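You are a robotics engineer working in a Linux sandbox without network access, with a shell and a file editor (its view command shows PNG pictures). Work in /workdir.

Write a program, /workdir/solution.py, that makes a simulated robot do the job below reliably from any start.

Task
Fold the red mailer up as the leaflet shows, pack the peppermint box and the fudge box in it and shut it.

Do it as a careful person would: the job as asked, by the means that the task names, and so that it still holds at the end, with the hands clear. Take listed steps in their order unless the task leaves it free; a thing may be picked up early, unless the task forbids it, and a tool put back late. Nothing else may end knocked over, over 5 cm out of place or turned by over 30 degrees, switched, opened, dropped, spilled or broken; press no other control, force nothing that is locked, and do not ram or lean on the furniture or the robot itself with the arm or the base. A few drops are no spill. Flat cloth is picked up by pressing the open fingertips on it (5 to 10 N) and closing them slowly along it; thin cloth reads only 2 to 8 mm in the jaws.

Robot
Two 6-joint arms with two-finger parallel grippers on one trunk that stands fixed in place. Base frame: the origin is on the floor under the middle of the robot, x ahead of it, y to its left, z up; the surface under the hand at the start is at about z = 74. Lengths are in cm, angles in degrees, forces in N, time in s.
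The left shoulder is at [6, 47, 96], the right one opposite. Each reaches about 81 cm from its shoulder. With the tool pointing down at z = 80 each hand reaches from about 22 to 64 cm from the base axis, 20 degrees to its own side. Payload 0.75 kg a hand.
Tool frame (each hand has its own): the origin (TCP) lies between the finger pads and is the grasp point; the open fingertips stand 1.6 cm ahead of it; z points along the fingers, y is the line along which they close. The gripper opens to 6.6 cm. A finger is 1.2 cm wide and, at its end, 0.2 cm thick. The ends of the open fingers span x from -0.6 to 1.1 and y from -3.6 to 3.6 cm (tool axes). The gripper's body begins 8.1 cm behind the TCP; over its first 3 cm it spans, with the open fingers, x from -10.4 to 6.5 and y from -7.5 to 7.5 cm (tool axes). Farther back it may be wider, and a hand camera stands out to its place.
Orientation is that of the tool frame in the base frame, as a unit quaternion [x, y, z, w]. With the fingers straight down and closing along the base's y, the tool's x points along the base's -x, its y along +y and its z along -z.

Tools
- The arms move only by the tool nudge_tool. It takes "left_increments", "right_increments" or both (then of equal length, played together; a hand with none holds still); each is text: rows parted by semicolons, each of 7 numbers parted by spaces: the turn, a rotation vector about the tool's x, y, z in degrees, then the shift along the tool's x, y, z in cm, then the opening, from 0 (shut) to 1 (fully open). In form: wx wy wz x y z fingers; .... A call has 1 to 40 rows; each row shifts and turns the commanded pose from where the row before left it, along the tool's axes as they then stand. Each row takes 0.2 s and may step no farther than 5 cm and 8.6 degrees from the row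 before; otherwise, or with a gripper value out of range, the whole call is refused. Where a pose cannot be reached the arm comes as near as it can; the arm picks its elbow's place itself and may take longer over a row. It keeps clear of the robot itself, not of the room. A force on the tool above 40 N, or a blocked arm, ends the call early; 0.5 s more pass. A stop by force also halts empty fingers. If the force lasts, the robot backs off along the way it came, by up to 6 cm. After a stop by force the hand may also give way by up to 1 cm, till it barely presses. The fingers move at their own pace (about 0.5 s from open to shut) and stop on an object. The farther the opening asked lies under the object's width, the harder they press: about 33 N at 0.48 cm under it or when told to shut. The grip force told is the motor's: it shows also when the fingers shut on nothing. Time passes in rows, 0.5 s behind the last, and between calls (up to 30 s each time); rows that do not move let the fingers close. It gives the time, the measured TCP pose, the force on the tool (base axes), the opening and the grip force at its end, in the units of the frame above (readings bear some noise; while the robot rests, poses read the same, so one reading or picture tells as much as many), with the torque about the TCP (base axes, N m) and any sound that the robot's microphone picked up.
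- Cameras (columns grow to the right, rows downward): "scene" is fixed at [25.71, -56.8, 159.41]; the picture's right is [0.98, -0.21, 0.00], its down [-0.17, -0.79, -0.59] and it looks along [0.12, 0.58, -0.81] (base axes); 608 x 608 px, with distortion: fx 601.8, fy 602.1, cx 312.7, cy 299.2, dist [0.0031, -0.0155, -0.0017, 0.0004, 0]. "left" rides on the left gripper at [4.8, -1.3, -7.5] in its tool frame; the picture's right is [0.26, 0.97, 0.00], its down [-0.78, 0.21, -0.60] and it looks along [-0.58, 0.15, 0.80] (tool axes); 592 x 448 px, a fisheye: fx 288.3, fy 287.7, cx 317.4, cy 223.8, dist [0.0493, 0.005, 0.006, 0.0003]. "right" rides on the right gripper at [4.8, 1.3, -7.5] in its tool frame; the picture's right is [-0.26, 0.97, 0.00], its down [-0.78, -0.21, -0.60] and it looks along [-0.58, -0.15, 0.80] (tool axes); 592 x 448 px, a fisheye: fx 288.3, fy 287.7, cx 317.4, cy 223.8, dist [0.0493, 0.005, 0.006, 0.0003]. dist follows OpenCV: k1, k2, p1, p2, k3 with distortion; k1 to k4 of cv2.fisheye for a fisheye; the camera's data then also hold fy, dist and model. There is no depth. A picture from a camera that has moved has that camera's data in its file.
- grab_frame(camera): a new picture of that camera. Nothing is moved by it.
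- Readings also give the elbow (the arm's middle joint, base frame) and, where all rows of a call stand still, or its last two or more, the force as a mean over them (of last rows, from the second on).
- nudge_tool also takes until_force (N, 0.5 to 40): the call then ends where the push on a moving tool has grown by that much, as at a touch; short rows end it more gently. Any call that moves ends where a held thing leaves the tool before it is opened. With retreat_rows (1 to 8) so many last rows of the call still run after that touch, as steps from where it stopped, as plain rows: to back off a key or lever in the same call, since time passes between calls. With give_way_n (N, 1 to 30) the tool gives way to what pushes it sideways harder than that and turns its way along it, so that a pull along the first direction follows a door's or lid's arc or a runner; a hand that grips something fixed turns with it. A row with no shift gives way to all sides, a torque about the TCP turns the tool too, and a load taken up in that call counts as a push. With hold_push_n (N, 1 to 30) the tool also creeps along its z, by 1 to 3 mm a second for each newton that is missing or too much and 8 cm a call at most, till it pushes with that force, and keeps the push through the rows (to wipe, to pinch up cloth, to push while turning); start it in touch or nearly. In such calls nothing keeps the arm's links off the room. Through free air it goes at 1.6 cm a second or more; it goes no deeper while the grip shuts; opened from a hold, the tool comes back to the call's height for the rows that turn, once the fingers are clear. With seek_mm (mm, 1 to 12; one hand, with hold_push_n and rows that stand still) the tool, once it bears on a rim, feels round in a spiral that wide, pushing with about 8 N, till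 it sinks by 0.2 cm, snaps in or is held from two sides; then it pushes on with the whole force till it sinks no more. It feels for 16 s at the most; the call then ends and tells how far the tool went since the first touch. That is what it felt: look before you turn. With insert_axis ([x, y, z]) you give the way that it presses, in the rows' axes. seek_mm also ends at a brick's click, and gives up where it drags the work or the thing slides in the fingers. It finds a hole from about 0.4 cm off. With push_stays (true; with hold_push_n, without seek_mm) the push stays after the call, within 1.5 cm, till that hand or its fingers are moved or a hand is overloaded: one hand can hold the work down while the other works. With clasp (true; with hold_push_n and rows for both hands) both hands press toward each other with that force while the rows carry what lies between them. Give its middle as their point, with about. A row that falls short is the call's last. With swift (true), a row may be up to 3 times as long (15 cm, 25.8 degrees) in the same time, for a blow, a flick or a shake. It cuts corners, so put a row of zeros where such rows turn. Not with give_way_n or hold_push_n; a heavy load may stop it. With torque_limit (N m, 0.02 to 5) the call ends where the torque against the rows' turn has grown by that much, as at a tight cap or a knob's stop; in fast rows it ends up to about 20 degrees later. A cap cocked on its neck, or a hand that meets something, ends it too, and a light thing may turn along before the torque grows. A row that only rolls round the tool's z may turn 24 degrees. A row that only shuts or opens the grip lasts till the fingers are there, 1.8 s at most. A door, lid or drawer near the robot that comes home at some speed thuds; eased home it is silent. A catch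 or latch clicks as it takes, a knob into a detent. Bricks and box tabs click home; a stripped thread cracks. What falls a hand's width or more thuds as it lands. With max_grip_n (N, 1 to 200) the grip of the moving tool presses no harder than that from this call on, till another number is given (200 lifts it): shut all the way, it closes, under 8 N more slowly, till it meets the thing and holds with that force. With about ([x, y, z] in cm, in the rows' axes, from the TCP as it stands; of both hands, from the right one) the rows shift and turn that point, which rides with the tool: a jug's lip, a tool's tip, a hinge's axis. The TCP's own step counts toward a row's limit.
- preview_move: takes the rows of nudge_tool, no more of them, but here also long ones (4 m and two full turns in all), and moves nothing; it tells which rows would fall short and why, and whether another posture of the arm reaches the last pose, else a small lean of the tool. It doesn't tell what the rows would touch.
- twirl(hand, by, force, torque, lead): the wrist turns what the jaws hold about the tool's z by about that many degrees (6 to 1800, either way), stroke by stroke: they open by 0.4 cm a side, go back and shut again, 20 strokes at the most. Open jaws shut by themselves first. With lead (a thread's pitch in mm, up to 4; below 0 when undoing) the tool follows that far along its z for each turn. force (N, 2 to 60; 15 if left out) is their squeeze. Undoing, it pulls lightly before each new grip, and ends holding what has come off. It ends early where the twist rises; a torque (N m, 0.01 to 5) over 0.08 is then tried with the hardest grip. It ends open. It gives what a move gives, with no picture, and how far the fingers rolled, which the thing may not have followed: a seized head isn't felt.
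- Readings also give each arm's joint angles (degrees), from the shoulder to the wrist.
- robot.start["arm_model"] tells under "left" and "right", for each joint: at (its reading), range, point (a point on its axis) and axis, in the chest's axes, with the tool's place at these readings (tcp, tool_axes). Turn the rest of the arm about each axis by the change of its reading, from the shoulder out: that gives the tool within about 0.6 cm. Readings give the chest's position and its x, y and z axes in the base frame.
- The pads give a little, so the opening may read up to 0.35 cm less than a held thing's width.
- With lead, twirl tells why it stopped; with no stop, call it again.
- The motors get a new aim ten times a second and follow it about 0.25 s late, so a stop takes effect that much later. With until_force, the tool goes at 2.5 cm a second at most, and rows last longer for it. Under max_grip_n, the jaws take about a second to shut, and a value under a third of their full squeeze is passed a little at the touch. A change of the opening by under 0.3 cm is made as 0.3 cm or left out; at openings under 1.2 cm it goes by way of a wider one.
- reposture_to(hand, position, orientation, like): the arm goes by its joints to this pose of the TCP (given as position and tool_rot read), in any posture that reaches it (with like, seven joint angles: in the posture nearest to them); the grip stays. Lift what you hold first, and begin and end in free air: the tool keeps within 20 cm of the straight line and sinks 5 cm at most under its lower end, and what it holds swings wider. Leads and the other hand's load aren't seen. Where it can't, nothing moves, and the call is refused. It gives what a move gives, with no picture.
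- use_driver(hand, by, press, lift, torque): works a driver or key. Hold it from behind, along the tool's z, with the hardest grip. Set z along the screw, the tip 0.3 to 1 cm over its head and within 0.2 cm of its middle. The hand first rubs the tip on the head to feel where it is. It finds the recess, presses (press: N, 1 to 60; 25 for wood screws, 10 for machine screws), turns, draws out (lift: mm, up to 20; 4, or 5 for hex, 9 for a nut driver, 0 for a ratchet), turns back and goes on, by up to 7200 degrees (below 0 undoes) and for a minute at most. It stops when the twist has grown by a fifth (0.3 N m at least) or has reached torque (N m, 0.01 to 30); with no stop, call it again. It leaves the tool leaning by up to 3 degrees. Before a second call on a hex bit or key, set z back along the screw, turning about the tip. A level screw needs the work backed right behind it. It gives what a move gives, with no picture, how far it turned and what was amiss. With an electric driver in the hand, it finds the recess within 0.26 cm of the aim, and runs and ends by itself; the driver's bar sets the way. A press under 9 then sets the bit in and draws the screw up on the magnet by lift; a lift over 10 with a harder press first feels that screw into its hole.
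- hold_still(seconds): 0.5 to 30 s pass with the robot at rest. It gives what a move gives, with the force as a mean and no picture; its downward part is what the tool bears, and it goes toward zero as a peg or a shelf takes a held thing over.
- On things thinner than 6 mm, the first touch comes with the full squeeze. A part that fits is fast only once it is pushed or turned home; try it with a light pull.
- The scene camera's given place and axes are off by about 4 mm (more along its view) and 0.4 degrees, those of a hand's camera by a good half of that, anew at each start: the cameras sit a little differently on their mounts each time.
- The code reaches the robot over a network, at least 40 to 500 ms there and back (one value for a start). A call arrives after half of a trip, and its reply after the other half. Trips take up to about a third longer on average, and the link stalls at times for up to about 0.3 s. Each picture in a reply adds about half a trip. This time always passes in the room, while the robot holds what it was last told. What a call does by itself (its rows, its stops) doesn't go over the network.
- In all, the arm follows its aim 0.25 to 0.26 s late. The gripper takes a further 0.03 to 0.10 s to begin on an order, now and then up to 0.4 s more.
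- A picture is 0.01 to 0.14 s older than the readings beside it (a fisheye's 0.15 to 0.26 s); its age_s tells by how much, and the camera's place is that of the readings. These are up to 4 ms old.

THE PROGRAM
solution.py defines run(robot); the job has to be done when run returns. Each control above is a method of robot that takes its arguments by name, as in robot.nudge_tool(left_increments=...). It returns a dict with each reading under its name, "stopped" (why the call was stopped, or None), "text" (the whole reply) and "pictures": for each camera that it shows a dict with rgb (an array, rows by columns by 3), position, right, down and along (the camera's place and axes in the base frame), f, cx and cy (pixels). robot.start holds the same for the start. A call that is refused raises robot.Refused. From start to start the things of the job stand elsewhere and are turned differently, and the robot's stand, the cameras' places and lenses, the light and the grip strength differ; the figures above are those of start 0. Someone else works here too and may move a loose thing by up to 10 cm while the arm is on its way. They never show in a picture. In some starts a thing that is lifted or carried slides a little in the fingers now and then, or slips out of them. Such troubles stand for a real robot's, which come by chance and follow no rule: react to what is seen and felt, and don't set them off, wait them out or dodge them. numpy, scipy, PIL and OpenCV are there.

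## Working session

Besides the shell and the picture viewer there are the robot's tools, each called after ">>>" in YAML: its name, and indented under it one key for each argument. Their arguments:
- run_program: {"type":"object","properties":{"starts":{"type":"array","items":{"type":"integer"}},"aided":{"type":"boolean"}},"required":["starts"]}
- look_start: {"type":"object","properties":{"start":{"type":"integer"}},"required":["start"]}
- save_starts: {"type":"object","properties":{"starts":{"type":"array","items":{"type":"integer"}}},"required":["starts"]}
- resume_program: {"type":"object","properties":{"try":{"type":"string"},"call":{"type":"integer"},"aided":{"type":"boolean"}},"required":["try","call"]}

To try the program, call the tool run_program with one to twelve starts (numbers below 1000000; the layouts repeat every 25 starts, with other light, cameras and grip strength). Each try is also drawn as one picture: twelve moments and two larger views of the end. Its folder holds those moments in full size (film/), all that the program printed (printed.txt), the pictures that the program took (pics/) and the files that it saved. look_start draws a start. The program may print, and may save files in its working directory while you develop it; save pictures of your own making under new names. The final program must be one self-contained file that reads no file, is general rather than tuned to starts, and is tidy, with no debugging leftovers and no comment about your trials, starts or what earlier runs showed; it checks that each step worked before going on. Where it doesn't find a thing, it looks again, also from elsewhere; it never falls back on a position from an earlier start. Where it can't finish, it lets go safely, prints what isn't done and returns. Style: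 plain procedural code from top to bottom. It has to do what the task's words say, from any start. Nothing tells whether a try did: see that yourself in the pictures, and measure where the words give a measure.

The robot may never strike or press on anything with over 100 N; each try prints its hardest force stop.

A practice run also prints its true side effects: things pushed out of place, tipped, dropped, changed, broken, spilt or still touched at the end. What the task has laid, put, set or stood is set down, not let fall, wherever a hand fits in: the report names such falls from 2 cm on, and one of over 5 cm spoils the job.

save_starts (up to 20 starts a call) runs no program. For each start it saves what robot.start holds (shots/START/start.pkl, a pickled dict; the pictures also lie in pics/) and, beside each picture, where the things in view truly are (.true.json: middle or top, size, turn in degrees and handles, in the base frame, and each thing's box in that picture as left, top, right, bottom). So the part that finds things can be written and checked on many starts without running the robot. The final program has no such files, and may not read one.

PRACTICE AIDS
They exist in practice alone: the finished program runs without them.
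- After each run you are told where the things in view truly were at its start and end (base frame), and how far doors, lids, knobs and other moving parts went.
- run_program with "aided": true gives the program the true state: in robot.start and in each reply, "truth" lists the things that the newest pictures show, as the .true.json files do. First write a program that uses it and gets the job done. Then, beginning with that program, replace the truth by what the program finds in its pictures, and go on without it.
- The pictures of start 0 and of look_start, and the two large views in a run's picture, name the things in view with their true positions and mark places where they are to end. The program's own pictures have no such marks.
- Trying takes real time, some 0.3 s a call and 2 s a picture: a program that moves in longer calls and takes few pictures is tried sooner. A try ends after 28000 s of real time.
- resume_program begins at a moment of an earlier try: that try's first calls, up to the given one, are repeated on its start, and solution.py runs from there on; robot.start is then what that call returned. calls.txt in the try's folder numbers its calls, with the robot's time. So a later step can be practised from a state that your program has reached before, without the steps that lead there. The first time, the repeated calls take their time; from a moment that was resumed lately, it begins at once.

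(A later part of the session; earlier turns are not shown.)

```bash
cd /workdir && cat src/a_kin.py src/b_move.py src/e_hold.py
```

```text
"""Folds the red mailer as its leaflet shows, packs the peppermint box and the fudge box in it and shuts it.

Lengths are in cm and forces in N. Crease angles and the leans of a hand are in degrees, other angles in radians.
The dict S holds what is known of the robot, the mailer and the sweets.
"""
import cv2
import numpy as np
from scipy.ndimage import map_coordinates
from scipy.spatial.transform import Rotation as Rot

A = np.array
RAD = np.pi / 180
UP = A([0., 0, 1])
HANDS = ('left', 'right')
SIDE = {'left': 1, 'right': -1}
S = {}


class Trouble(Exception):
    """A step could not be done."""


def tried(step, *args):
    """Runs a step; False if the step says so or runs into trouble."""
    try:
        return step(*args) is not False
    except Trouble as trouble:
        print('Hindered: %s.' % trouble)
        note('RETRY', step.__name__, trouble)
        return False


def other(hand):
    return HANDS[1 - HANDS.index(hand)]


# ---------------------------------------------------------------- arm geometry
UPPER, FORE, WRIST, BEND = 30.594, 30.0, 19.95, np.arctan2(6, 30)
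TIP, JAW = 1.6, 3.3


def unit(v):
    return A(v, float) / np.linalg.norm(v)


def rx(a):
    return A([[1, 0, 0], [0, np.cos(a), -np.sin(a)], [0, np.sin(a), np.cos(a)]])


def ry(a):
    return A([[np.cos(a), 0, np.sin(a)], [0, 1, 0], [-np.sin(a), 0, np.cos(a)]])


def rz(a):
    return A([[np.cos(a), -np.sin(a), 0], [np.sin(a), np.cos(a), 0], [0, 0, 1]])


def turn_of(R):
    return Rot.from_matrix(R).as_rotvec()


def turned(w):
    return Rot.from_rotvec(w).as_matrix()


def chain(hand, q):
    """TCP, tool axes, and a point and the axis of each joint."""
    s, shoulder = SIDE[hand], S['shoulder'][hand]
    R1 = rz(-s * q[0])
    elbow = shoulder + UPPER * (R1 @ ry(q[1] + BEND))[:, 2]
    R3 = R1 @ ry(q[1] + q[2])
    wrist = elbow + FORE * R3[:, 2]
    R4 = R3 @ rz(-s * q[3])
    R = R4 @ ry(q[4]) @ rz(-s * q[5])
    points = A([shoulder, shoulder, elbow, wrist, wrist, wrist])
    axes = A([[0, 0, -s], R1[:, 1], R1[:, 1], -s * R3[:, 2], R4[:, 1], -s * R[:, 2]])
    return wrist + WRIST * R[:, 2], R, points, axes


def jacobian(hand, q, point):
    points, axes = chain(hand, q)[2:]
    return np.vstack([np.cross(axes, point - points).T, axes.T])


def joints_for(hand, p, R):
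    """Joint angles for a TCP pose, elbow up and wrist bent forward; the arm is straight if it cannot reach."""
    s = SIDE[hand]
    w = p - WRIST * R[:, 2] - S['shoulder'][hand]
    d = np.clip(np.linalg.norm(w), 1, UPPER + FORE - 0.01)
    swing, slope = np.arctan2(w[1], w[0]), np.arctan2(np.hypot(w[0], w[1]), w[2])
    upper = slope - np.arccos((UPPER ** 2 + d * d - FORE ** 2) / (2 * UPPER * d))
    fore = slope + np.arccos((FORE ** 2 + d * d - UPPER ** 2) / (2 * FORE * d))
    W = (rz(swing) @ ry(fore)).T @ R
    return A([-s * swing, upper - BEND, fore - upper + BEND, -s * np.arctan2(W[1, 2], W[0, 2]),
              np.arccos(np.clip(W[2, 2], -1, 1)), -s * np.arctan2(W[2, 1], -W[2, 0])])


# ---------------------------------------------------------------- moving
# A stance is (point between the fingertips, tool axes, opening, push) in the mailer's frame:
# origin under the middle of its floor, u toward the lid, v to the left, z up.
STIFFNESS = A([280, 430, 700, 90, 180, 50]) / RAD
LOWEST, HIGHEST = A([-170, -100, 20, -170, 7, -170]) * RAD, A([170, 68, 172, 170, 122, 170]) * RAD
LAG_UP = A([0.2, 0.7, 0.5, 0.2, 0.25, 0.2]) * RAD
LAG_DOWN = A([-0.2, -1.15, -0.55, -0.3, -0.28, -0.15]) * RAD
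DOWN = np.diag([-1., 1, -1])


def read_pose(hand):
    r = S['reading']
    return A(r[hand + '_position'], float), Rot.from_quat(r[hand + '_tool_rot']).as_matrix()


def read_joints(hand):
    return joints_for(hand, *read_pose(hand))


def width(hand):
    return S['reading'][hand + '_width']


def set_up(robot):
    start = robot.start
    S.update(robot=robot, reading=dict(start), origin=A([0., 0, 74]), axes=np.eye(3), shoulder={}, arm={},
             scene_shift=np.zeros(6), fold=dict.fromkeys(PANELS, 0), sweets={}, clicks=0)
    for hand in HANDS:
        S['shoulder'][hand] = A(start['arm_model'][hand]['point'][1]) + np.round(start['chest position'], 1)
        S['arm'][hand] = dict(offset=np.zeros(6), mount=np.zeros(6), up=LAG_UP.copy(), down=LAG_DOWN.copy(),
                              opening=1.0)
    take_readings_as_aim()


def take_readings_as_aim():
    for hand in HANDS:
        S['arm'][hand].update(sent=read_pose(hand), aim=read_joints(hand), driven=read_joints(hand), way=np.zeros(6),
                              push=np.zeros(3))


def stance_of(hand, q):
    arm = S['arm'][hand]
    p, R = chain(hand, q + arm['offset'])[:2]
    return S['axes'].T @ (p + TIP * R[:, 2] - S['origin']), S['axes'].T @ R, arm['opening'], arm['push']


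def where(hand):
    return stance_of(hand, read_joints(hand))


def aimed(hand):
    return stance_of(hand, S['arm'][hand]['aim'])


def motor_angles(hand, p, R):
    R = S['axes'] @ R
    q = joints_for(hand, S['origin'] + S['axes'] @ p - TIP * R[:, 2], R) - S['arm'][hand]['offset']
    if np.any(q < LOWEST) or np.any(q > HIGHEST):
        note('posture', np.round(q / RAD))
        raise Trouble('the %s arm cannot take the posture needed' % hand)
    return q


def row_to(hand, q, opening, push):
    """The row that takes the joints to q, led by their friction and by the wanted push."""
    arm = S['arm'][hand]
    p, R = chain(hand, q)[:2]
    bend = jacobian(hand, q, p + TIP * R[:, 2])[:3].T @ (S['axes'] @ push) / STIFFNESS
    arm['way'] = np.clip(arm['way'] + (q + bend - arm['driven']) / (0.06 * RAD), -1, 1)
    lead = arm['down'] + (arm['up'] - arm['down']) * (arm['way'] + 1) / 2
    p, R = chain(hand, q + lead + bend)[:2]
    p0, R0 = arm['sent']
    w, d = turn_of(R0.T @ R), R0.T @ (p - p0)
    w, d = w / max(1, np.linalg.norm(w) / (8.4 * RAD)), d / max(1, np.linalg.norm(d) / 4.9)
    arm.update(sent=(p0 + R0 @ d, R0 @ turned(w)), aim=q, driven=q + bend, opening=opening, push=push)
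    return ' '.join('%.4f' % x for x in (*w / RAD, *d, np.clip(opening, 0, 1)))


def heed(reply):
    """Keeps a reply's readings and counts the clicks heard."""
    S['reading'].update(reply)
    S['clicks'] += (reply.get('heard') or '').count('click')
    note_heard(reply)
    return reply


def wait(seconds):
    heed(S['robot'].hold_still(seconds=seconds))


def send(rows, **options):
    """Plays rows. False if the arm fell short or a held thing left it; being blocked is trouble."""
    for first in range(0, max(map(len, rows.values())), 40):
        increments = {hand + '_increments': ';'.join(rows[hand][first:first + 40]) for hand in rows}
        reply = heed(S['robot'].nudge_tool(**increments, **options))
        note_call(reply, rows)
        if reply['stopped'] or 'out of reach' in reply['text']:
            take_readings_as_aim()
            if reply['stopped'] and 'left the tool' not in reply['stopped']:
                raise Trouble('an arm was blocked')
            return False
    return True


def between(hand, a, b, t):
    """Joint angles part of the way from a to b: the wrist turns evenly while the fingertips go straight."""
    point = (1 - t) * stance_of(hand, a)[0] + t * stance_of(hand, b)[0]
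    q = a + t * (b - a)
    for _ in range(3):
        tip = stance_of(hand, q)[0]
        q[:3] += np.linalg.solve(jacobian(hand, q, S['origin'] + S['axes'] @ tip)[:3, :3], S['axes'] @ (point - tip))
    return q


def move_together(paths, step=2.5, squeeze=None):
    """Takes each hand through its list of stances, all of one length, by at most step cm a row."""
    angles = {hand: [S['arm'][hand]['aim']] + [motor_angles(hand, *st[:2]) for st in paths[hand]] for hand in paths}
    paths = {hand: [aimed(hand)] + paths[hand] for hand in paths}
    rows = {hand: [] for hand in paths}
    for leg in range(max(map(len, paths.values())) - 1):
        n = int(np.ceil(max(max(np.linalg.norm(paths[hand][leg + 1][0] - paths[hand][leg][0]) / step, 0.5,
                                np.linalg.norm(angles[hand][leg + 1] - angles[hand][leg]) / (5.5 * RAD))
                            for hand in paths) - 1e-6))
        for hand in paths:
            a, b = paths[hand][leg:leg + 2]
            for t in np.arange(1, n + 1) / n:
                q = between(hand, *angles[hand][leg:leg + 2], t)
                rows[hand].append(row_to(hand, q, a[2] + t * (b[2] - a[2]), a[3] + t * (b[3] - a[3])))
    return send(rows, **({} if squeeze is None else {'max_grip_n': squeeze}))


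def move(hand, *path, **options):
    return move_together({hand: list(path)}, **options)


def settle(*hands, tries=0):
    """In free air: relearns each joint's lag and, so many times, closes what is left of the way."""
    for attempt in range(tries + 1):
        rows = {}
        for hand in hands:
            arm, q = S['arm'][hand], read_joints(hand)
            miss = arm['aim'] - q
            lag = joints_for(hand, *arm['sent']) - q
            clipped = (lag < LAG_DOWN - 1.2 * RAD) | (lag > LAG_UP + 1.2 * RAD)
            if clipped.any():
                lag = np.where(clipped, np.clip(lag, arm['down'], arm['up']), lag)
                arm['sent'] = chain(hand, q + lag)[:2]
            for key, sign in (('up', 1), ('down', -1)):
                arm[key] = arm[key] + (sign * arm['way'] > 0.99) * 0.8 * np.clip(lag - arm[key], -0.01, 0.01)
            if np.linalg.norm(where(hand)[0] - aimed(hand)[0]) > 0.08 and attempt < tries:
                arm['way'] = np.where(np.abs(miss) > 0.04 * RAD, np.sign(miss), arm['way'] * 0.9)
                rows[hand] = [row_to(hand, arm['aim'], arm['opening'], arm['push'])]
        if not rows:
            return
        send(rows)


# ---------------------------------------------------------------- stances
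def tool(z, y):
    """Tool axes with the fingers along z, closing as nearly along y as can be."""
    z = unit(z)
    y = unit(A(y) - z * (A(y) @ z))
    return np.stack([np.cross(y, z), y, z], 1)


def leaning(hand, lean, swing=0, roll=0):
    """Tool axes leaning in from the hand's own side, swung forward about z and rolled about the fingers."""
    s = SIDE[hand]
    return rz(s * swing * RAD) @ rx(-s * lean * RAD) @ DOWN @ rz(-s * roll * RAD)


def stance(point, R, opening=0.0, finger=0, push=(0, 0, 0)):
    """The stance that has the tip of one finger (+1, -1 along the tool's y; 0: between them) at point."""
    return A(point, float) - finger * JAW * opening * R[:, 1], R, opening, A(push, float)


def from_base(point, R, opening):
    """The stance for a point given by the base's x and y and the height over the table."""
    return stance(S['axes'].T @ (A(point) - [*S['origin'][:2], 0]), S['axes'].T @ R, opening)


def shifted(st, by, push=(0, 0, 0), opening=None):
    return st[0] + by, st[1], st[2] if opening is None else opening, A(push, float)


def drawn_back(st, by, opening=None):
    return shifted(st, -by * st[1][:, 2], opening=opening)


def pivoted(st, pivot, R):
    return pivot + R @ (st[0] - pivot), R @ st[1], st[2], st[3]


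def pressing(hand, force):
    """The stance that stays where the hand is and presses down."""
    return (*where(hand)[:3], -force * UP)


# ---------------------------------------------------------------- holding and shifting the mailer
def set_grip(hand, opening, squeeze=200):
    return move(hand, shifted(aimed(hand), 0, opening=opening), squeeze=squeeze)


def pinches(hand, layers):
    """Whether one layer of card, or a double one, is between the shut fingers."""
    return 0.08 < width(hand) < 0.45 if layers == 1 else 0.5 < width(hand) < 1.1


def pinch(hand, grip, layers, opening=0.8, run_up=4):
    """Comes at a grip along the fingers and shuts them; tells whether the card is in them."""
    move(hand, drawn_back(grip, run_up, opening), drawn_back(grip, 0, opening), step=1.2)
    settle(hand, tries=1)
    move(hand, grip, squeeze=200)
    state('pinched')
    return pinches(hand, layers)


def back_off(hand, by, opening=0.8):
    set_grip(hand, opening)
    move(hand, drawn_back(aimed(hand), by), step=1.2)


def withdraw(*hands):
    """Lets go and leaves the mailer, wherever a step broke off."""
    for hand in hands:
        tried(back_off, hand, 6, np.clip(width(hand) / (2 * JAW) + 0.2, 0.7, 1))
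        here = aimed(hand)
        tried(move, hand, shifted(here, [0, SIDE[hand] * 2, max(14 - here[0][2], 0)], opening=1))


def stand_by(*hands):
    """Raises the hands and takes them to their own sides."""
    move_together({hand: [shifted(aimed(hand), max(16 - aimed(hand)[0][2], 0) * UP, opening=1),
                          from_base((28, SIDE[hand] * 35, 20), DOWN, 1)] for hand in hands}, step=3.5, squeeze=200)


def press_down(stances, force):
    """Sets shut fingertips down on their points from above and keeps them pressed there."""
    for height, step in ((1.2, 2.5), (0.45, 0.3), (-0.1, 0.1)):
        move_together({hand: [shifted(st, height * UP)] for hand, st in stances.items()}, step=step)
    move_together({hand: [pressing(hand, force)] for hand in stances}, step=0.05)


def set_down(hand, force):
    """Lowers what is held until the table bears it."""
    for _ in range(3):
        move(hand, pressing(hand, force), step=0.1)


def lift_off(*hands, by=3):
    move_together({hand: [shifted(where(hand), 0), shifted(where(hand), UP)] for hand in hands}, step=0.5)
    move_together({hand: [shifted(aimed(hand), (by - 1) * UP)] for hand in hands})


def hold_down(hand, u, v, lean):
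    st = stance([u, v, CARD + 0.1], leaning(hand, lean, 0, 90))
    move(hand, shifted(st, 8 * UP))
    press_down({hand: st}, 8)


def carried(st, place):
    """A stance as it will be when the mailer has been taken to a place (x, y, angle)."""
    R = S['axes'].T @ rz(place[2])
    return S['axes'].T @ (A([*place[:2], S['origin'][2]]) - S['origin']) + R @ st[0], R @ st[1], st[2], R @ st[3]


def drag(goal):
    """Slides the flat mailer toward a place under two fingertips."""
    u, v = (8.5, 12.3) if S['fold']['left back ear'] + S['fold']['right back ear'] < 10 else (2, 12.5)
    press_down({hand: stance([u, SIDE[hand] * v, CARD + 0.05], S['axes'].T @ leaning(hand, 25)) for hand in HANDS}, 7)
    places = np.linspace(mailer_place(), goal, 6)[1:]
    move_together({hand: [(carried(aimed(hand), place)[0], *aimed(hand)[1:]) for place in places] for hand in HANDS},
                  step=0.8)
    lift_off(*HANDS)
    place_mailer(*goal)


def is_at(place, slack):
    return np.all(np.abs(mailer_place() - place) < slack * A([0.8, 1.2, 2.5 * RAD]))


def drag_to(place, slack):
    for attempt in range(6):
        if is_at(place, slack + attempt / 3):
            return
        if not tried(drag, place):
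            withdraw(*HANDS)
        locate(HANDS, OVER_BLANK)
    raise Trouble('the mailer does not slide')


def wall_grip(hand, u, z, lean, opening=0.0):
    """The stance that pinches a double side wall, leaning back and with its bulky side away from the lid."""
    return stance([u, SIDE[hand] * EAR, z], ry(-lean * RAD) @ leaning(hand, 0, 0, 180), opening)


def take_wall(hand, u=-1.2, z=4, lean=34):
    grip = wall_grip(hand, u, z, lean)
    for attempt in range(3):
        move(hand, drawn_back(grip, 7, 0.6))
        if tried(pinch, hand, grip, 2, 0.6):
            return
        withdraw(hand)
        locate([hand], OVER_CORNER)
    raise Trouble('the %s side wall cannot be taken' % hand)


def carry_to(hand, place):
    """Takes the mailer, held by a wall, to another place just above the table; tells whether it is still held."""
    path = [carried(shifted(aimed(hand), 0.4 * UP), key) for key in np.linspace(mailer_place(), place, 6)]
    move(hand, *path, shifted(path[-1], -0.4 * UP), step=0.7)
    place_mailer(*place)
    return pinches(hand, 2)


def fetch(hand, viewpoint, place, slack):
    """Makes sure that the folded mailer stands at a place, and leaves the hand at a viewpoint."""
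    for attempt in range(4):
        locate([hand], viewpoint, ('lid',))
        if is_at(place, slack + attempt / 2):
            return
        take_wall(hand)
        tried(carry_to, hand, place)
        back_off(hand, 8)
    raise Trouble('the mailer cannot be brought within reach')
```

```bash
cd /workdir && cat src/c_see.py src/d_survey.py
```

```text
# ---------------------------------------------------------------- the mailer's shape
CARD = 0.3
FLOOR, EAR, SIDE_WALL, WING = 5.65, 9.49, 9.82, 8.7


def both_halves(points):
    return points + [(u, -v) for u, v in points[::-1]]


def panel_table():
    """For each panel of the flat blank: its parent, a point of its crease, its outward direction, its outline."""
    table = {'floor': (None, (FLOOR, 0), (-1, 0), both_halves([(-FLOOR, SIDE_WALL), (FLOOR, SIDE_WALL)])),
             'front': ('floor', (-FLOOR, 0), (-1, 0), both_halves([(-11.97, 9.7), (-FLOOR, 9.7)])),
             'back': ('floor', (FLOOR, 0), (1, 0), both_halves([(FLOOR, 9.7), (11.96, 9.7)])),
             'lid': ('back', (11.96, 0), (1, 0), both_halves([(11.96, 8.9), (23, 8.9)])),
             'flap': ('lid', (23, 0), (1, 0),
                      both_halves([(23, 8.36), (26.75, 8.35), (27.56, 7.99), (28.48, 7.18), (28.8, 6.37)]))}
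    ear = [(5.95, EAR), (5.95, 14.4), (6.3, 14.87), (10.17, 14.87), (11.57, 12.45), (11.76, 9.81), (11.76, EAR)]
    wing = [(12.1, WING), (12.34, 9.82), (12.95, 11), (13.94, 12.2), (16.82, 14.25), (20.44, 14.23), (22.41, WING)]
    for hand, s in SIDE.items():
        for name, parent, crease, outline in (
                ('front ear', 'front', EAR, [(-u, v) for u, v in ear]), ('back ear', 'back', EAR, ear),
                ('wing', 'lid', WING, wing),
                ('outer', 'floor', SIDE_WALL, [(-5.84, SIDE_WALL), (-5.81, 16.13), (5.81, 16.13), (5.84, SIDE_WALL)]),
                ('top', hand + ' outer', 16.13, [(-5.42, 16.13), (-5.4, 16.8), (5.4, 16.8), (5.42, 16.13)]),
                ('inner', hand + ' top', 16.8, [(-5.38, 16.8), (-5.12, 23.07), (5.12, 23.07), (5.38, 16.8)])):
            table[hand + ' ' + name] = parent, (0, s * crease), (0, s), [(u, s * v) for u, v in outline]
    return table


def rim_of(outline):
    """Points round a panel's two faces, and the rim's direction at each."""
    points, ways = [], []
    for a, b in zip(A(outline), np.roll(outline, -1, 0)):
        n = int(np.linalg.norm(b - a) / 0.5) + 1
        points += [a + (b - a) * i / n for i in range(n)]
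        ways += [unit(b - a) * (0 < i < n and n > 2) for i in range(n)]
    return (A([[*p, z] for z in (0, CARD) for p in points]), A([[*w, 0] for z in (0, CARD) for w in ways]))


PANELS = panel_table()
RIMS = {name: rim_of(PANELS[name][3]) for name in PANELS}


def panel_frames(fold):
    """Turn and shift of each panel from its place in the flat blank, for crease angles in degrees."""
    frames = {None: (np.eye(3), np.zeros(3))}
    for name, (parent, crease, outward, _) in PANELS.items():
        R0, t0 = frames[parent]
        R, pivot = turned(A([outward[1], -outward[0], 0]) * fold.get(name, 0) * RAD), A([*crease, CARD / 2])
        frames[name] = R0 @ R, t0 + R0 @ (pivot - R @ pivot)
    return frames


def on_panel(name, point, **changed):
    """Where a point of the flat blank is, with the creases as known or as changed."""
    R, t = panel_frames({**S['fold'], **changed})[name]
    return R @ A(point, float) + t


def riding(name, st, **changed):
    """A stance given on the flat blank, carried along with a panel."""
    R, t = panel_frames({**S['fold'], **changed})[name]
    return R @ st[0] + t, R @ st[1], st[2], R @ st[3]


def rim_points(fold):
    frames = panel_frames(fold)
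    return (np.vstack([points @ frames[name][0].T + frames[name][1] for name, (points, _) in RIMS.items()]),
            np.vstack([ways @ frames[name][0].T for name, (_, ways) in RIMS.items()]))


def place_mailer(x, y, angle):
    S['origin'], S['axes'] = A([x, y, S['origin'][2]]), rz(angle)


def mailer_place():
    return A([*S['origin'][:2], np.arctan2(S['axes'][1, 0], S['axes'][0, 0])])


# ---------------------------------------------------------------- seeing
def pixels(cam, q):
    """Picture places of points given in the camera's axes."""
    d = cam['dist']
    if cam['model'] == 'fisheye':
        r = np.hypot(q[..., 0], q[..., 1]) + 1e-9
        a = np.arctan2(r, q[..., 2])
        b = np.minimum(a, 1.5) ** 2
        k = a * (1 + b * (d[0] + b * (d[1] + b * (d[2] + b * d[3])))) / r
        x, y = q[..., 0] * k, q[..., 1] * k
    else:
        x, y = q[..., 0] / q[..., 2], q[..., 1] / q[..., 2]
        r2 = np.minimum(x * x + y * y, 2)
        k = 1 + d[0] * r2 + d[1] * r2 ** 2 + d[4] * r2 ** 3
        x, y = x * k + 2 * d[2] * x * y + d[3] * (r2 + 2 * x * x), y * k + d[2] * (r2 + 2 * y * y) + 2 * d[3] * x * y
    return np.stack([cam['f'] * x + cam['cx'], cam['fy'] * y + cam['cy']], -1)


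def camera_pose(view):
    """Where the camera truly was, in the base frame, by the calibration so far."""
    p = A(view['position'], float)
    R = Rot.from_matrix(np.stack([view['right'], view['down'], view['along']], 1)).as_matrix()
    if view['name'] == 'scene':
        shift = S['scene_shift']
        return p + shift[:3], turned(shift[3:]) @ R
    arm = S['arm'][view['name']]
    p0, R0 = chain(view['name'], view['q'])[:2]
    p1, R1 = chain(view['name'], view['q'] + arm['offset'])[:2]
    p, R = p1 + R1 @ R0.T @ (p - p0), R1 @ R0.T @ R
    return p + R @ arm['mount'][:3], R @ turned(arm['mount'][3:])


def camera_at_mailer(view):
    p, R = camera_pose(view)
    return S['axes'].T @ (p - S['origin']), S['axes'].T @ R


def prepared(picture, name):
    """The picture with maps of what is red and of what is too light to be the robot."""
    view = dict(picture, name=name, q=None if name == 'scene' else read_joints(name))
    rgb = view['rgb'].astype(np.float32)
    view['red'] = cv2.GaussianBlur((rgb[..., 0] - np.maximum(rgb[..., 1], 0.9 * rgb[..., 2])) / (rgb[..., 0] + 25),
                                   (0, 0), 0.7)
    grey, card = rgb.mean(2), view['red'] > 0.35
    view['light'] = (grey > 0.75 * (np.median(grey[card]) if card.any() else 70)).astype(np.float32)
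    view['votes'] = np.where(view['red'] > 0.33, 1, -view['light'] * (view['red'] < 0.25))
    return view


def look(*names):
    """Takes a picture with each camera once the arms are at rest."""
    wait(0.5)
    return [prepared(heed(S['robot'].grab_frame(camera=name))['pictures'][name], name) for name in names]


def sample(image, uv):
    return map_coordinates(image, [uv[..., 1], uv[..., 0]], order=1, mode='constant', cval=np.nan)


def find_blank(views):
    """Slides the flat blank's shape over a plan of what is red; returns how well it fits."""
    cell = 0.5
    X, Y = np.meshgrid(np.arange(-10, 90, cell), np.arange(-60, 60, cell), indexing='ij')
    table = np.stack([X, Y, np.full(X.shape, S['origin'][2] + CARD)], -1)
    votes = np.zeros(X.shape, np.float32)
    for view in views:
        p, R = camera_pose(view)
        q = (table - p) @ R
        votes += (q[..., 2] > 1) * np.nan_to_num(sample(view['votes'], pixels(view, q)))
    votes = np.clip(votes, -1, 1)
    best = (-np.inf,)
    for angle in np.arange(-180, 180, 3) * RAD:
        shape = np.zeros((133, 133), np.float32)
        for panel in PANELS.values():
            cv2.fillPoly(shape, [np.round((panel[3] @ rz(angle)[:2, :2].T)[:, ::-1] / cell + 66).astype(np.int32)], 1)
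        shape = 2 * shape - cv2.dilate(shape, np.ones((9, 9)))
        score = cv2.matchTemplate(votes, shape, cv2.TM_CCORR) / np.abs(shape).sum()
        i, j = np.unravel_index(score.argmax(), score.shape)
        best = max(best, (score[i, j], X[i + 66, 0], Y[0, j + 66], angle))
    place_mailer(*best[1:])
    return best[0]


def drawn(view, uv):
    """The mailer's shape in the picture, from the picture places of its rim points."""
    mask, first = np.zeros(view['red'].shape, np.uint8), 0
    for points, _ in RIMS.values():
        under, over = np.round(uv[first:first + len(points)] * 16).astype(np.int32).reshape(2, -1, 2)
        first += len(points)
        for shape in ([under], [over], [under, over]):
            cv2.fillPoly(mask, shape, 1, shift=4)
    return mask.astype(np.float32)


def red_edges(view, p, R, reach):
    """Rim points that stand against the background, where red ends near each, and the edge's normal."""
    points, ways = rim_points(S['fold'])
    uv = pixels(view, (points - p) @ R)
    mask = drawn(view, uv)
    along = pixels(view, (points + 0.05 * ways - p) @ R) - uv
    n = along[:, ::-1] * [1, -1] / (np.linalg.norm(along, axis=1)[:, None] + 1e-9)
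    n *= np.sign(sample(mask, uv - 2 * n) - sample(mask, uv + 2 * n))[:, None]
    n = np.nan_to_num(n)
    chosen = np.flatnonzero((sample(mask, uv + 1.5 * n) < 0.3) & (sample(mask, uv + 5 * n) < 0.1)
                            & (sample(mask, uv - 4 * n) > 0.9))
    uv, n = uv[chosen], n[chosen]
    s = np.arange(-reach - 3, reach + 3.01, 0.5)
    lines = uv[:, None] + s[None, :, None] * n[:, None]
    red, light = sample(view['red'], lines), np.nan_to_num(sample(view['light'], lines))
    drop = np.nan_to_num(red[:, :-8] - red[:, 8:]) * (light[:, 8:] > 0.5) * (np.nan_to_num(red[:, :-8]) > 0.3)
    i, j = np.arange(len(uv)), np.argmax(drop * (1 - 0.3 * np.abs(s[4:-4]) / (reach + 3)), 1)
    near = red[i[:, None], np.clip(j[:, None] + np.arange(-1, 10), 0, len(s) - 1)]
    share = np.clip((near - near[:, -1:]) / (near[:, :1] - near[:, -1:] + 1e-9), 0, 1)
    offset = s[j + 4] - 2.75 + 0.5 * share.sum(1)
    found = (drop[i, j] > 0.2) & np.isfinite(offset)
    return chosen[found], (uv + np.nan_to_num(offset)[:, None] * n)[found], n[found]


def edge_misses(view, p, R, points):
    chosen, uv, n = view['edges']
    return ((pixels(view, (points[chosen] - p) @ R) - uv) * n).sum(1)


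def robust_fit(misses, x, spread, scale, rounds=4):
    """Gauss-Newton on misses(x), blind to misses far over scale, with x held near 0 by its spread."""
    prior = np.diag(1 / A(spread) ** 2)
    for _ in range(rounds):
        r = misses(x)
        J = np.stack([(misses(x + 1e-5 * e) - r) / 1e-5 for e in np.eye(len(x))], 1)
        w = 1 / (1 + (r / scale) ** 2) / scale ** 2
        x = x - np.linalg.solve(J.T @ (J * w[:, None]) + prior, J.T @ (w * r) + prior @ x)
    return x


def match_blank(view):
    """Fits the camera's pose to the flat blank and keeps the edges that agree; False if too few do."""
    p, R = camera_at_mailer(view)
    points, x = rim_points(S['fold'])[0], np.zeros(6)

    def misses(x):
        return edge_misses(view, p + x[:3], turned(x[3:]) @ R, points)
    for reach in (36, 30, 20, 12, 8, 5, 3, 3):
        view['edges'] = red_edges(view, p + x[:3], turned(x[3:]) @ R, reach)
        if len(view['edges'][0]) < 30:
            return False
        x = robust_fit(misses, x, [1.5, 1.5, 1, 0.06, 0.06, 0.06], reach / 4)
    close = np.abs(misses(x)) < 0.8
    view['edges'] = [column[close] for column in view['edges']]
    return close.sum() >= 70 and close.mean() > 0.7


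def calibrate(views):
    """Fits joint offsets, camera mounts and the blank's place; returns how many views then agree."""
    place, points = mailer_place(), rim_points(S['fold'])[0]

    def misses(x):
        for i, hand in enumerate(HANDS):
            S['arm'][hand].update(offset=x[12 * i:12 * i + 6], mount=x[12 * i + 6:12 * i + 12])
        S['scene_shift'] = x[24:30]
        place_mailer(*(place + x[30:]))
        return [edge_misses(view, *camera_at_mailer(view), points) for view in views]
    arm = [0.7 * RAD] * 3 + [2 * RAD] * 3 + [0.2] * 3 + [0.2 * RAD] * 3
    spread = arm + arm + [0.6] * 3 + [0.4 * RAD] * 3 + [5, 5, 0.2]
    x = np.zeros(len(spread))
    for scale in (20, 5, 1.5):
        x = robust_fit(lambda x: np.concatenate(misses(x)), x, A(spread) / 4, scale, rounds=2)
    note('calibrated', A([np.median(np.abs(each)) for each in misses(x)]))
    return sum(np.median(np.abs(each)) < 1 for each in misses(x))


def overlap(views, fold):
    """How much red, less background, the mailer's shape covers with these crease angles."""
    points, score = rim_points(fold)[0], 0
    for view in views:
        p, R = camera_at_mailer(view)
        score += (drawn(view, pixels(view, (points - p) @ R)) * view['votes']).sum()
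    return score


def scan(views, *choices):
    """From each list of dicts of crease angles, takes on the one that suits the pictures best."""
    for options in choices:
        S['fold'].update(max(options, key=lambda option: overlap(views, {**S['fold'], **option})))


def fit_widely(views):
    """Tries the mailer's shape at places all round the known one and takes the best."""
    def score(place):
        place_mailer(*place)
        return overlap(views, S['fold'])
    shifts = np.arange(-10, 11, 2.5)
    places = [mailer_place() + [x, y, angle * RAD] for x in shifts for y in shifts for angle in (-16, 0, 16)]
    place_mailer(*max(places, key=score))


def fit_roughly(views):
    """Shifts and turns the mailer step by step while its shape covers more red."""
    place = mailer_place()

    def score(x):
        place_mailer(*(place + x * [1, 1, 3 * RAD]))
        return overlap(views, S['fold']) - 12 * x @ x
    x = np.zeros(3)
    best = score(x)
    for size in (2, 1, 0.5, 0.25):
        for _ in range(8):
            before = best
            for change in np.vstack([np.eye(3), -np.eye(3)]) * size:
                value = score(x + change)
                if value > best:
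                    best, x = value, x + change
            if best == before:
                break
    score(x)


def fit_mailer(views, creases=()):
    """Fits the mailer's place and the named creases to the pictures; tells for each edge whether it agrees."""
    place, fold = mailer_place(), dict(S['fold'])
    cameras = [camera_pose(view) for view in views]

    def misses(x):
        place_mailer(*(place + x[:3]))
        S['fold'].update({name: fold[name] + change / RAD for name, change in zip(creases, x[3:])})
        points = rim_points(S['fold'])[0] @ S['axes'].T + S['origin']
        return np.concatenate([edge_misses(view, *camera, points) for view, camera in zip(views, cameras)])
    x = np.zeros(3 + len(creases))
    for reach in (24, 16, 10, 6, 4, 3):
        for view in views:
            view['edges'] = red_edges(view, *camera_at_mailer(view), reach)
        x = robust_fit(misses, x, [0.4, 0.4, 0.03] + [0.06] * len(creases), max(reach / 4, 1.2), rounds=3)
        close = np.abs(misses(x)) < 2
    return close


# ---------------------------------------------------------------- finding the mailer
# A viewpoint is u, v (to the hand's own side), z, and the hand's lean, swing and roll in the base frame.
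OVER_BLANK, OVER_FRONT, OVER_CORNER, BESIDE = (5, 13, 14, 20), (-6, 5, 16, 12), (-6, 13, 16, 20), (-1, 17, 9, 55)
SURVEY = ((0, 13, 22, 15, 0, 0), (6, 12, 12, 25, 25, 40), (-2, 14, 9, 20, -10, 90), (2, 18, 8, 45, -25, 30),
          (9, 16, 10, 20, 0, -25), (0, 10, 11, 15, 60, 0), (1, 14, 14, 40, -30, 80))


def viewing(hand, u, v, z, *lean):
    return stance((u, SIDE[hand] * v, z), S['axes'].T @ leaning(hand, *lean), 1)


def survey_views():
    """Pictures of the flat blank from many postures of both hands."""
    views = []
    for u, v, z, *lean in SURVEY:
        x, y = (S['origin'] + u * S['axes'][:, 0])[:2]
        if tried(move_together, {hand: [from_base((x, y + SIDE[hand] * v, z), leaning(hand, *lean), 1)]
                                 for hand in HANDS}, 3.5):
            settle(*HANDS)
            views += look(*HANDS)
    return [view for view in views + look('scene') if match_blank(view)]


def survey():
    """Finds the flat blank and calibrates the arms and cameras on its outline."""
    views = [prepared(picture, name) for name, picture in S['robot'].start['pictures'].items()]
    for x in (30, 38, 26, 34):
        if find_blank(views) > 0.45:
            views = survey_views()
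            keep('survey', views)
            if len(views) >= 9 and calibrate(views) >= max(9, len(views) - 2):
                return
        note('RETRY survey', len(views))
        move_together({hand: [from_base((x, SIDE[hand] * 16, 27), DOWN, 1)] for hand in HANDS}, step=3.5)
        views = look('scene', *HANDS)
    raise Trouble('the mailer is not to be seen')


def angles_of(crease, *angles):
    return [{crease: angle} for angle in angles]


def refit(views, creases, choices):
    """Takes the best of each list of choices, then fits place and creases; False if the pictures disagree."""
    place = mailer_place()
    for fit in (fit_roughly, fit_mailer):
        scan(views, *choices)
        fit(views)
    scan(views, *choices)
    fold, agreeing = dict(S['fold']), fit_mailer(views, creases)
    agreement = agreeing.sum() / (len(agreeing) + 10)
    belief('fit %.2f' % agreement); keep('fit', views)
    if agreement > (0.75 if fold['front'] == 0 else 0.52):
        return True
    note('RETRY fit', agreement)
    place_mailer(*place)
    S['fold'] = fold
    return False


def check(hand, creases=(), *choices):
    """Brings the held mailer's place and creases up to date with what one hand sees from where it is."""
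    settle(hand)
    return refit(look(hand), creases, choices)


def locate(hands, viewpoint, creases=(), *choices):
    """Looks for the loose mailer where it was; if it is not there, more widely and from higher up."""
    for attempt in range(5):
        tried(move_together, {hand: [shifted(viewing(hand, *viewpoint), 1.5 * attempt * UP)] for hand in hands}, 3.5)
        settle(*hands)
        views, before = look(*hands), mailer_place()
        if not refit(views, creases, choices):
            fit_widely(views + look('scene'))
        elif np.linalg.norm((mailer_place() - before)[:2]) < 4:
            return views
    raise Trouble('the mailer is not to be seen')
```

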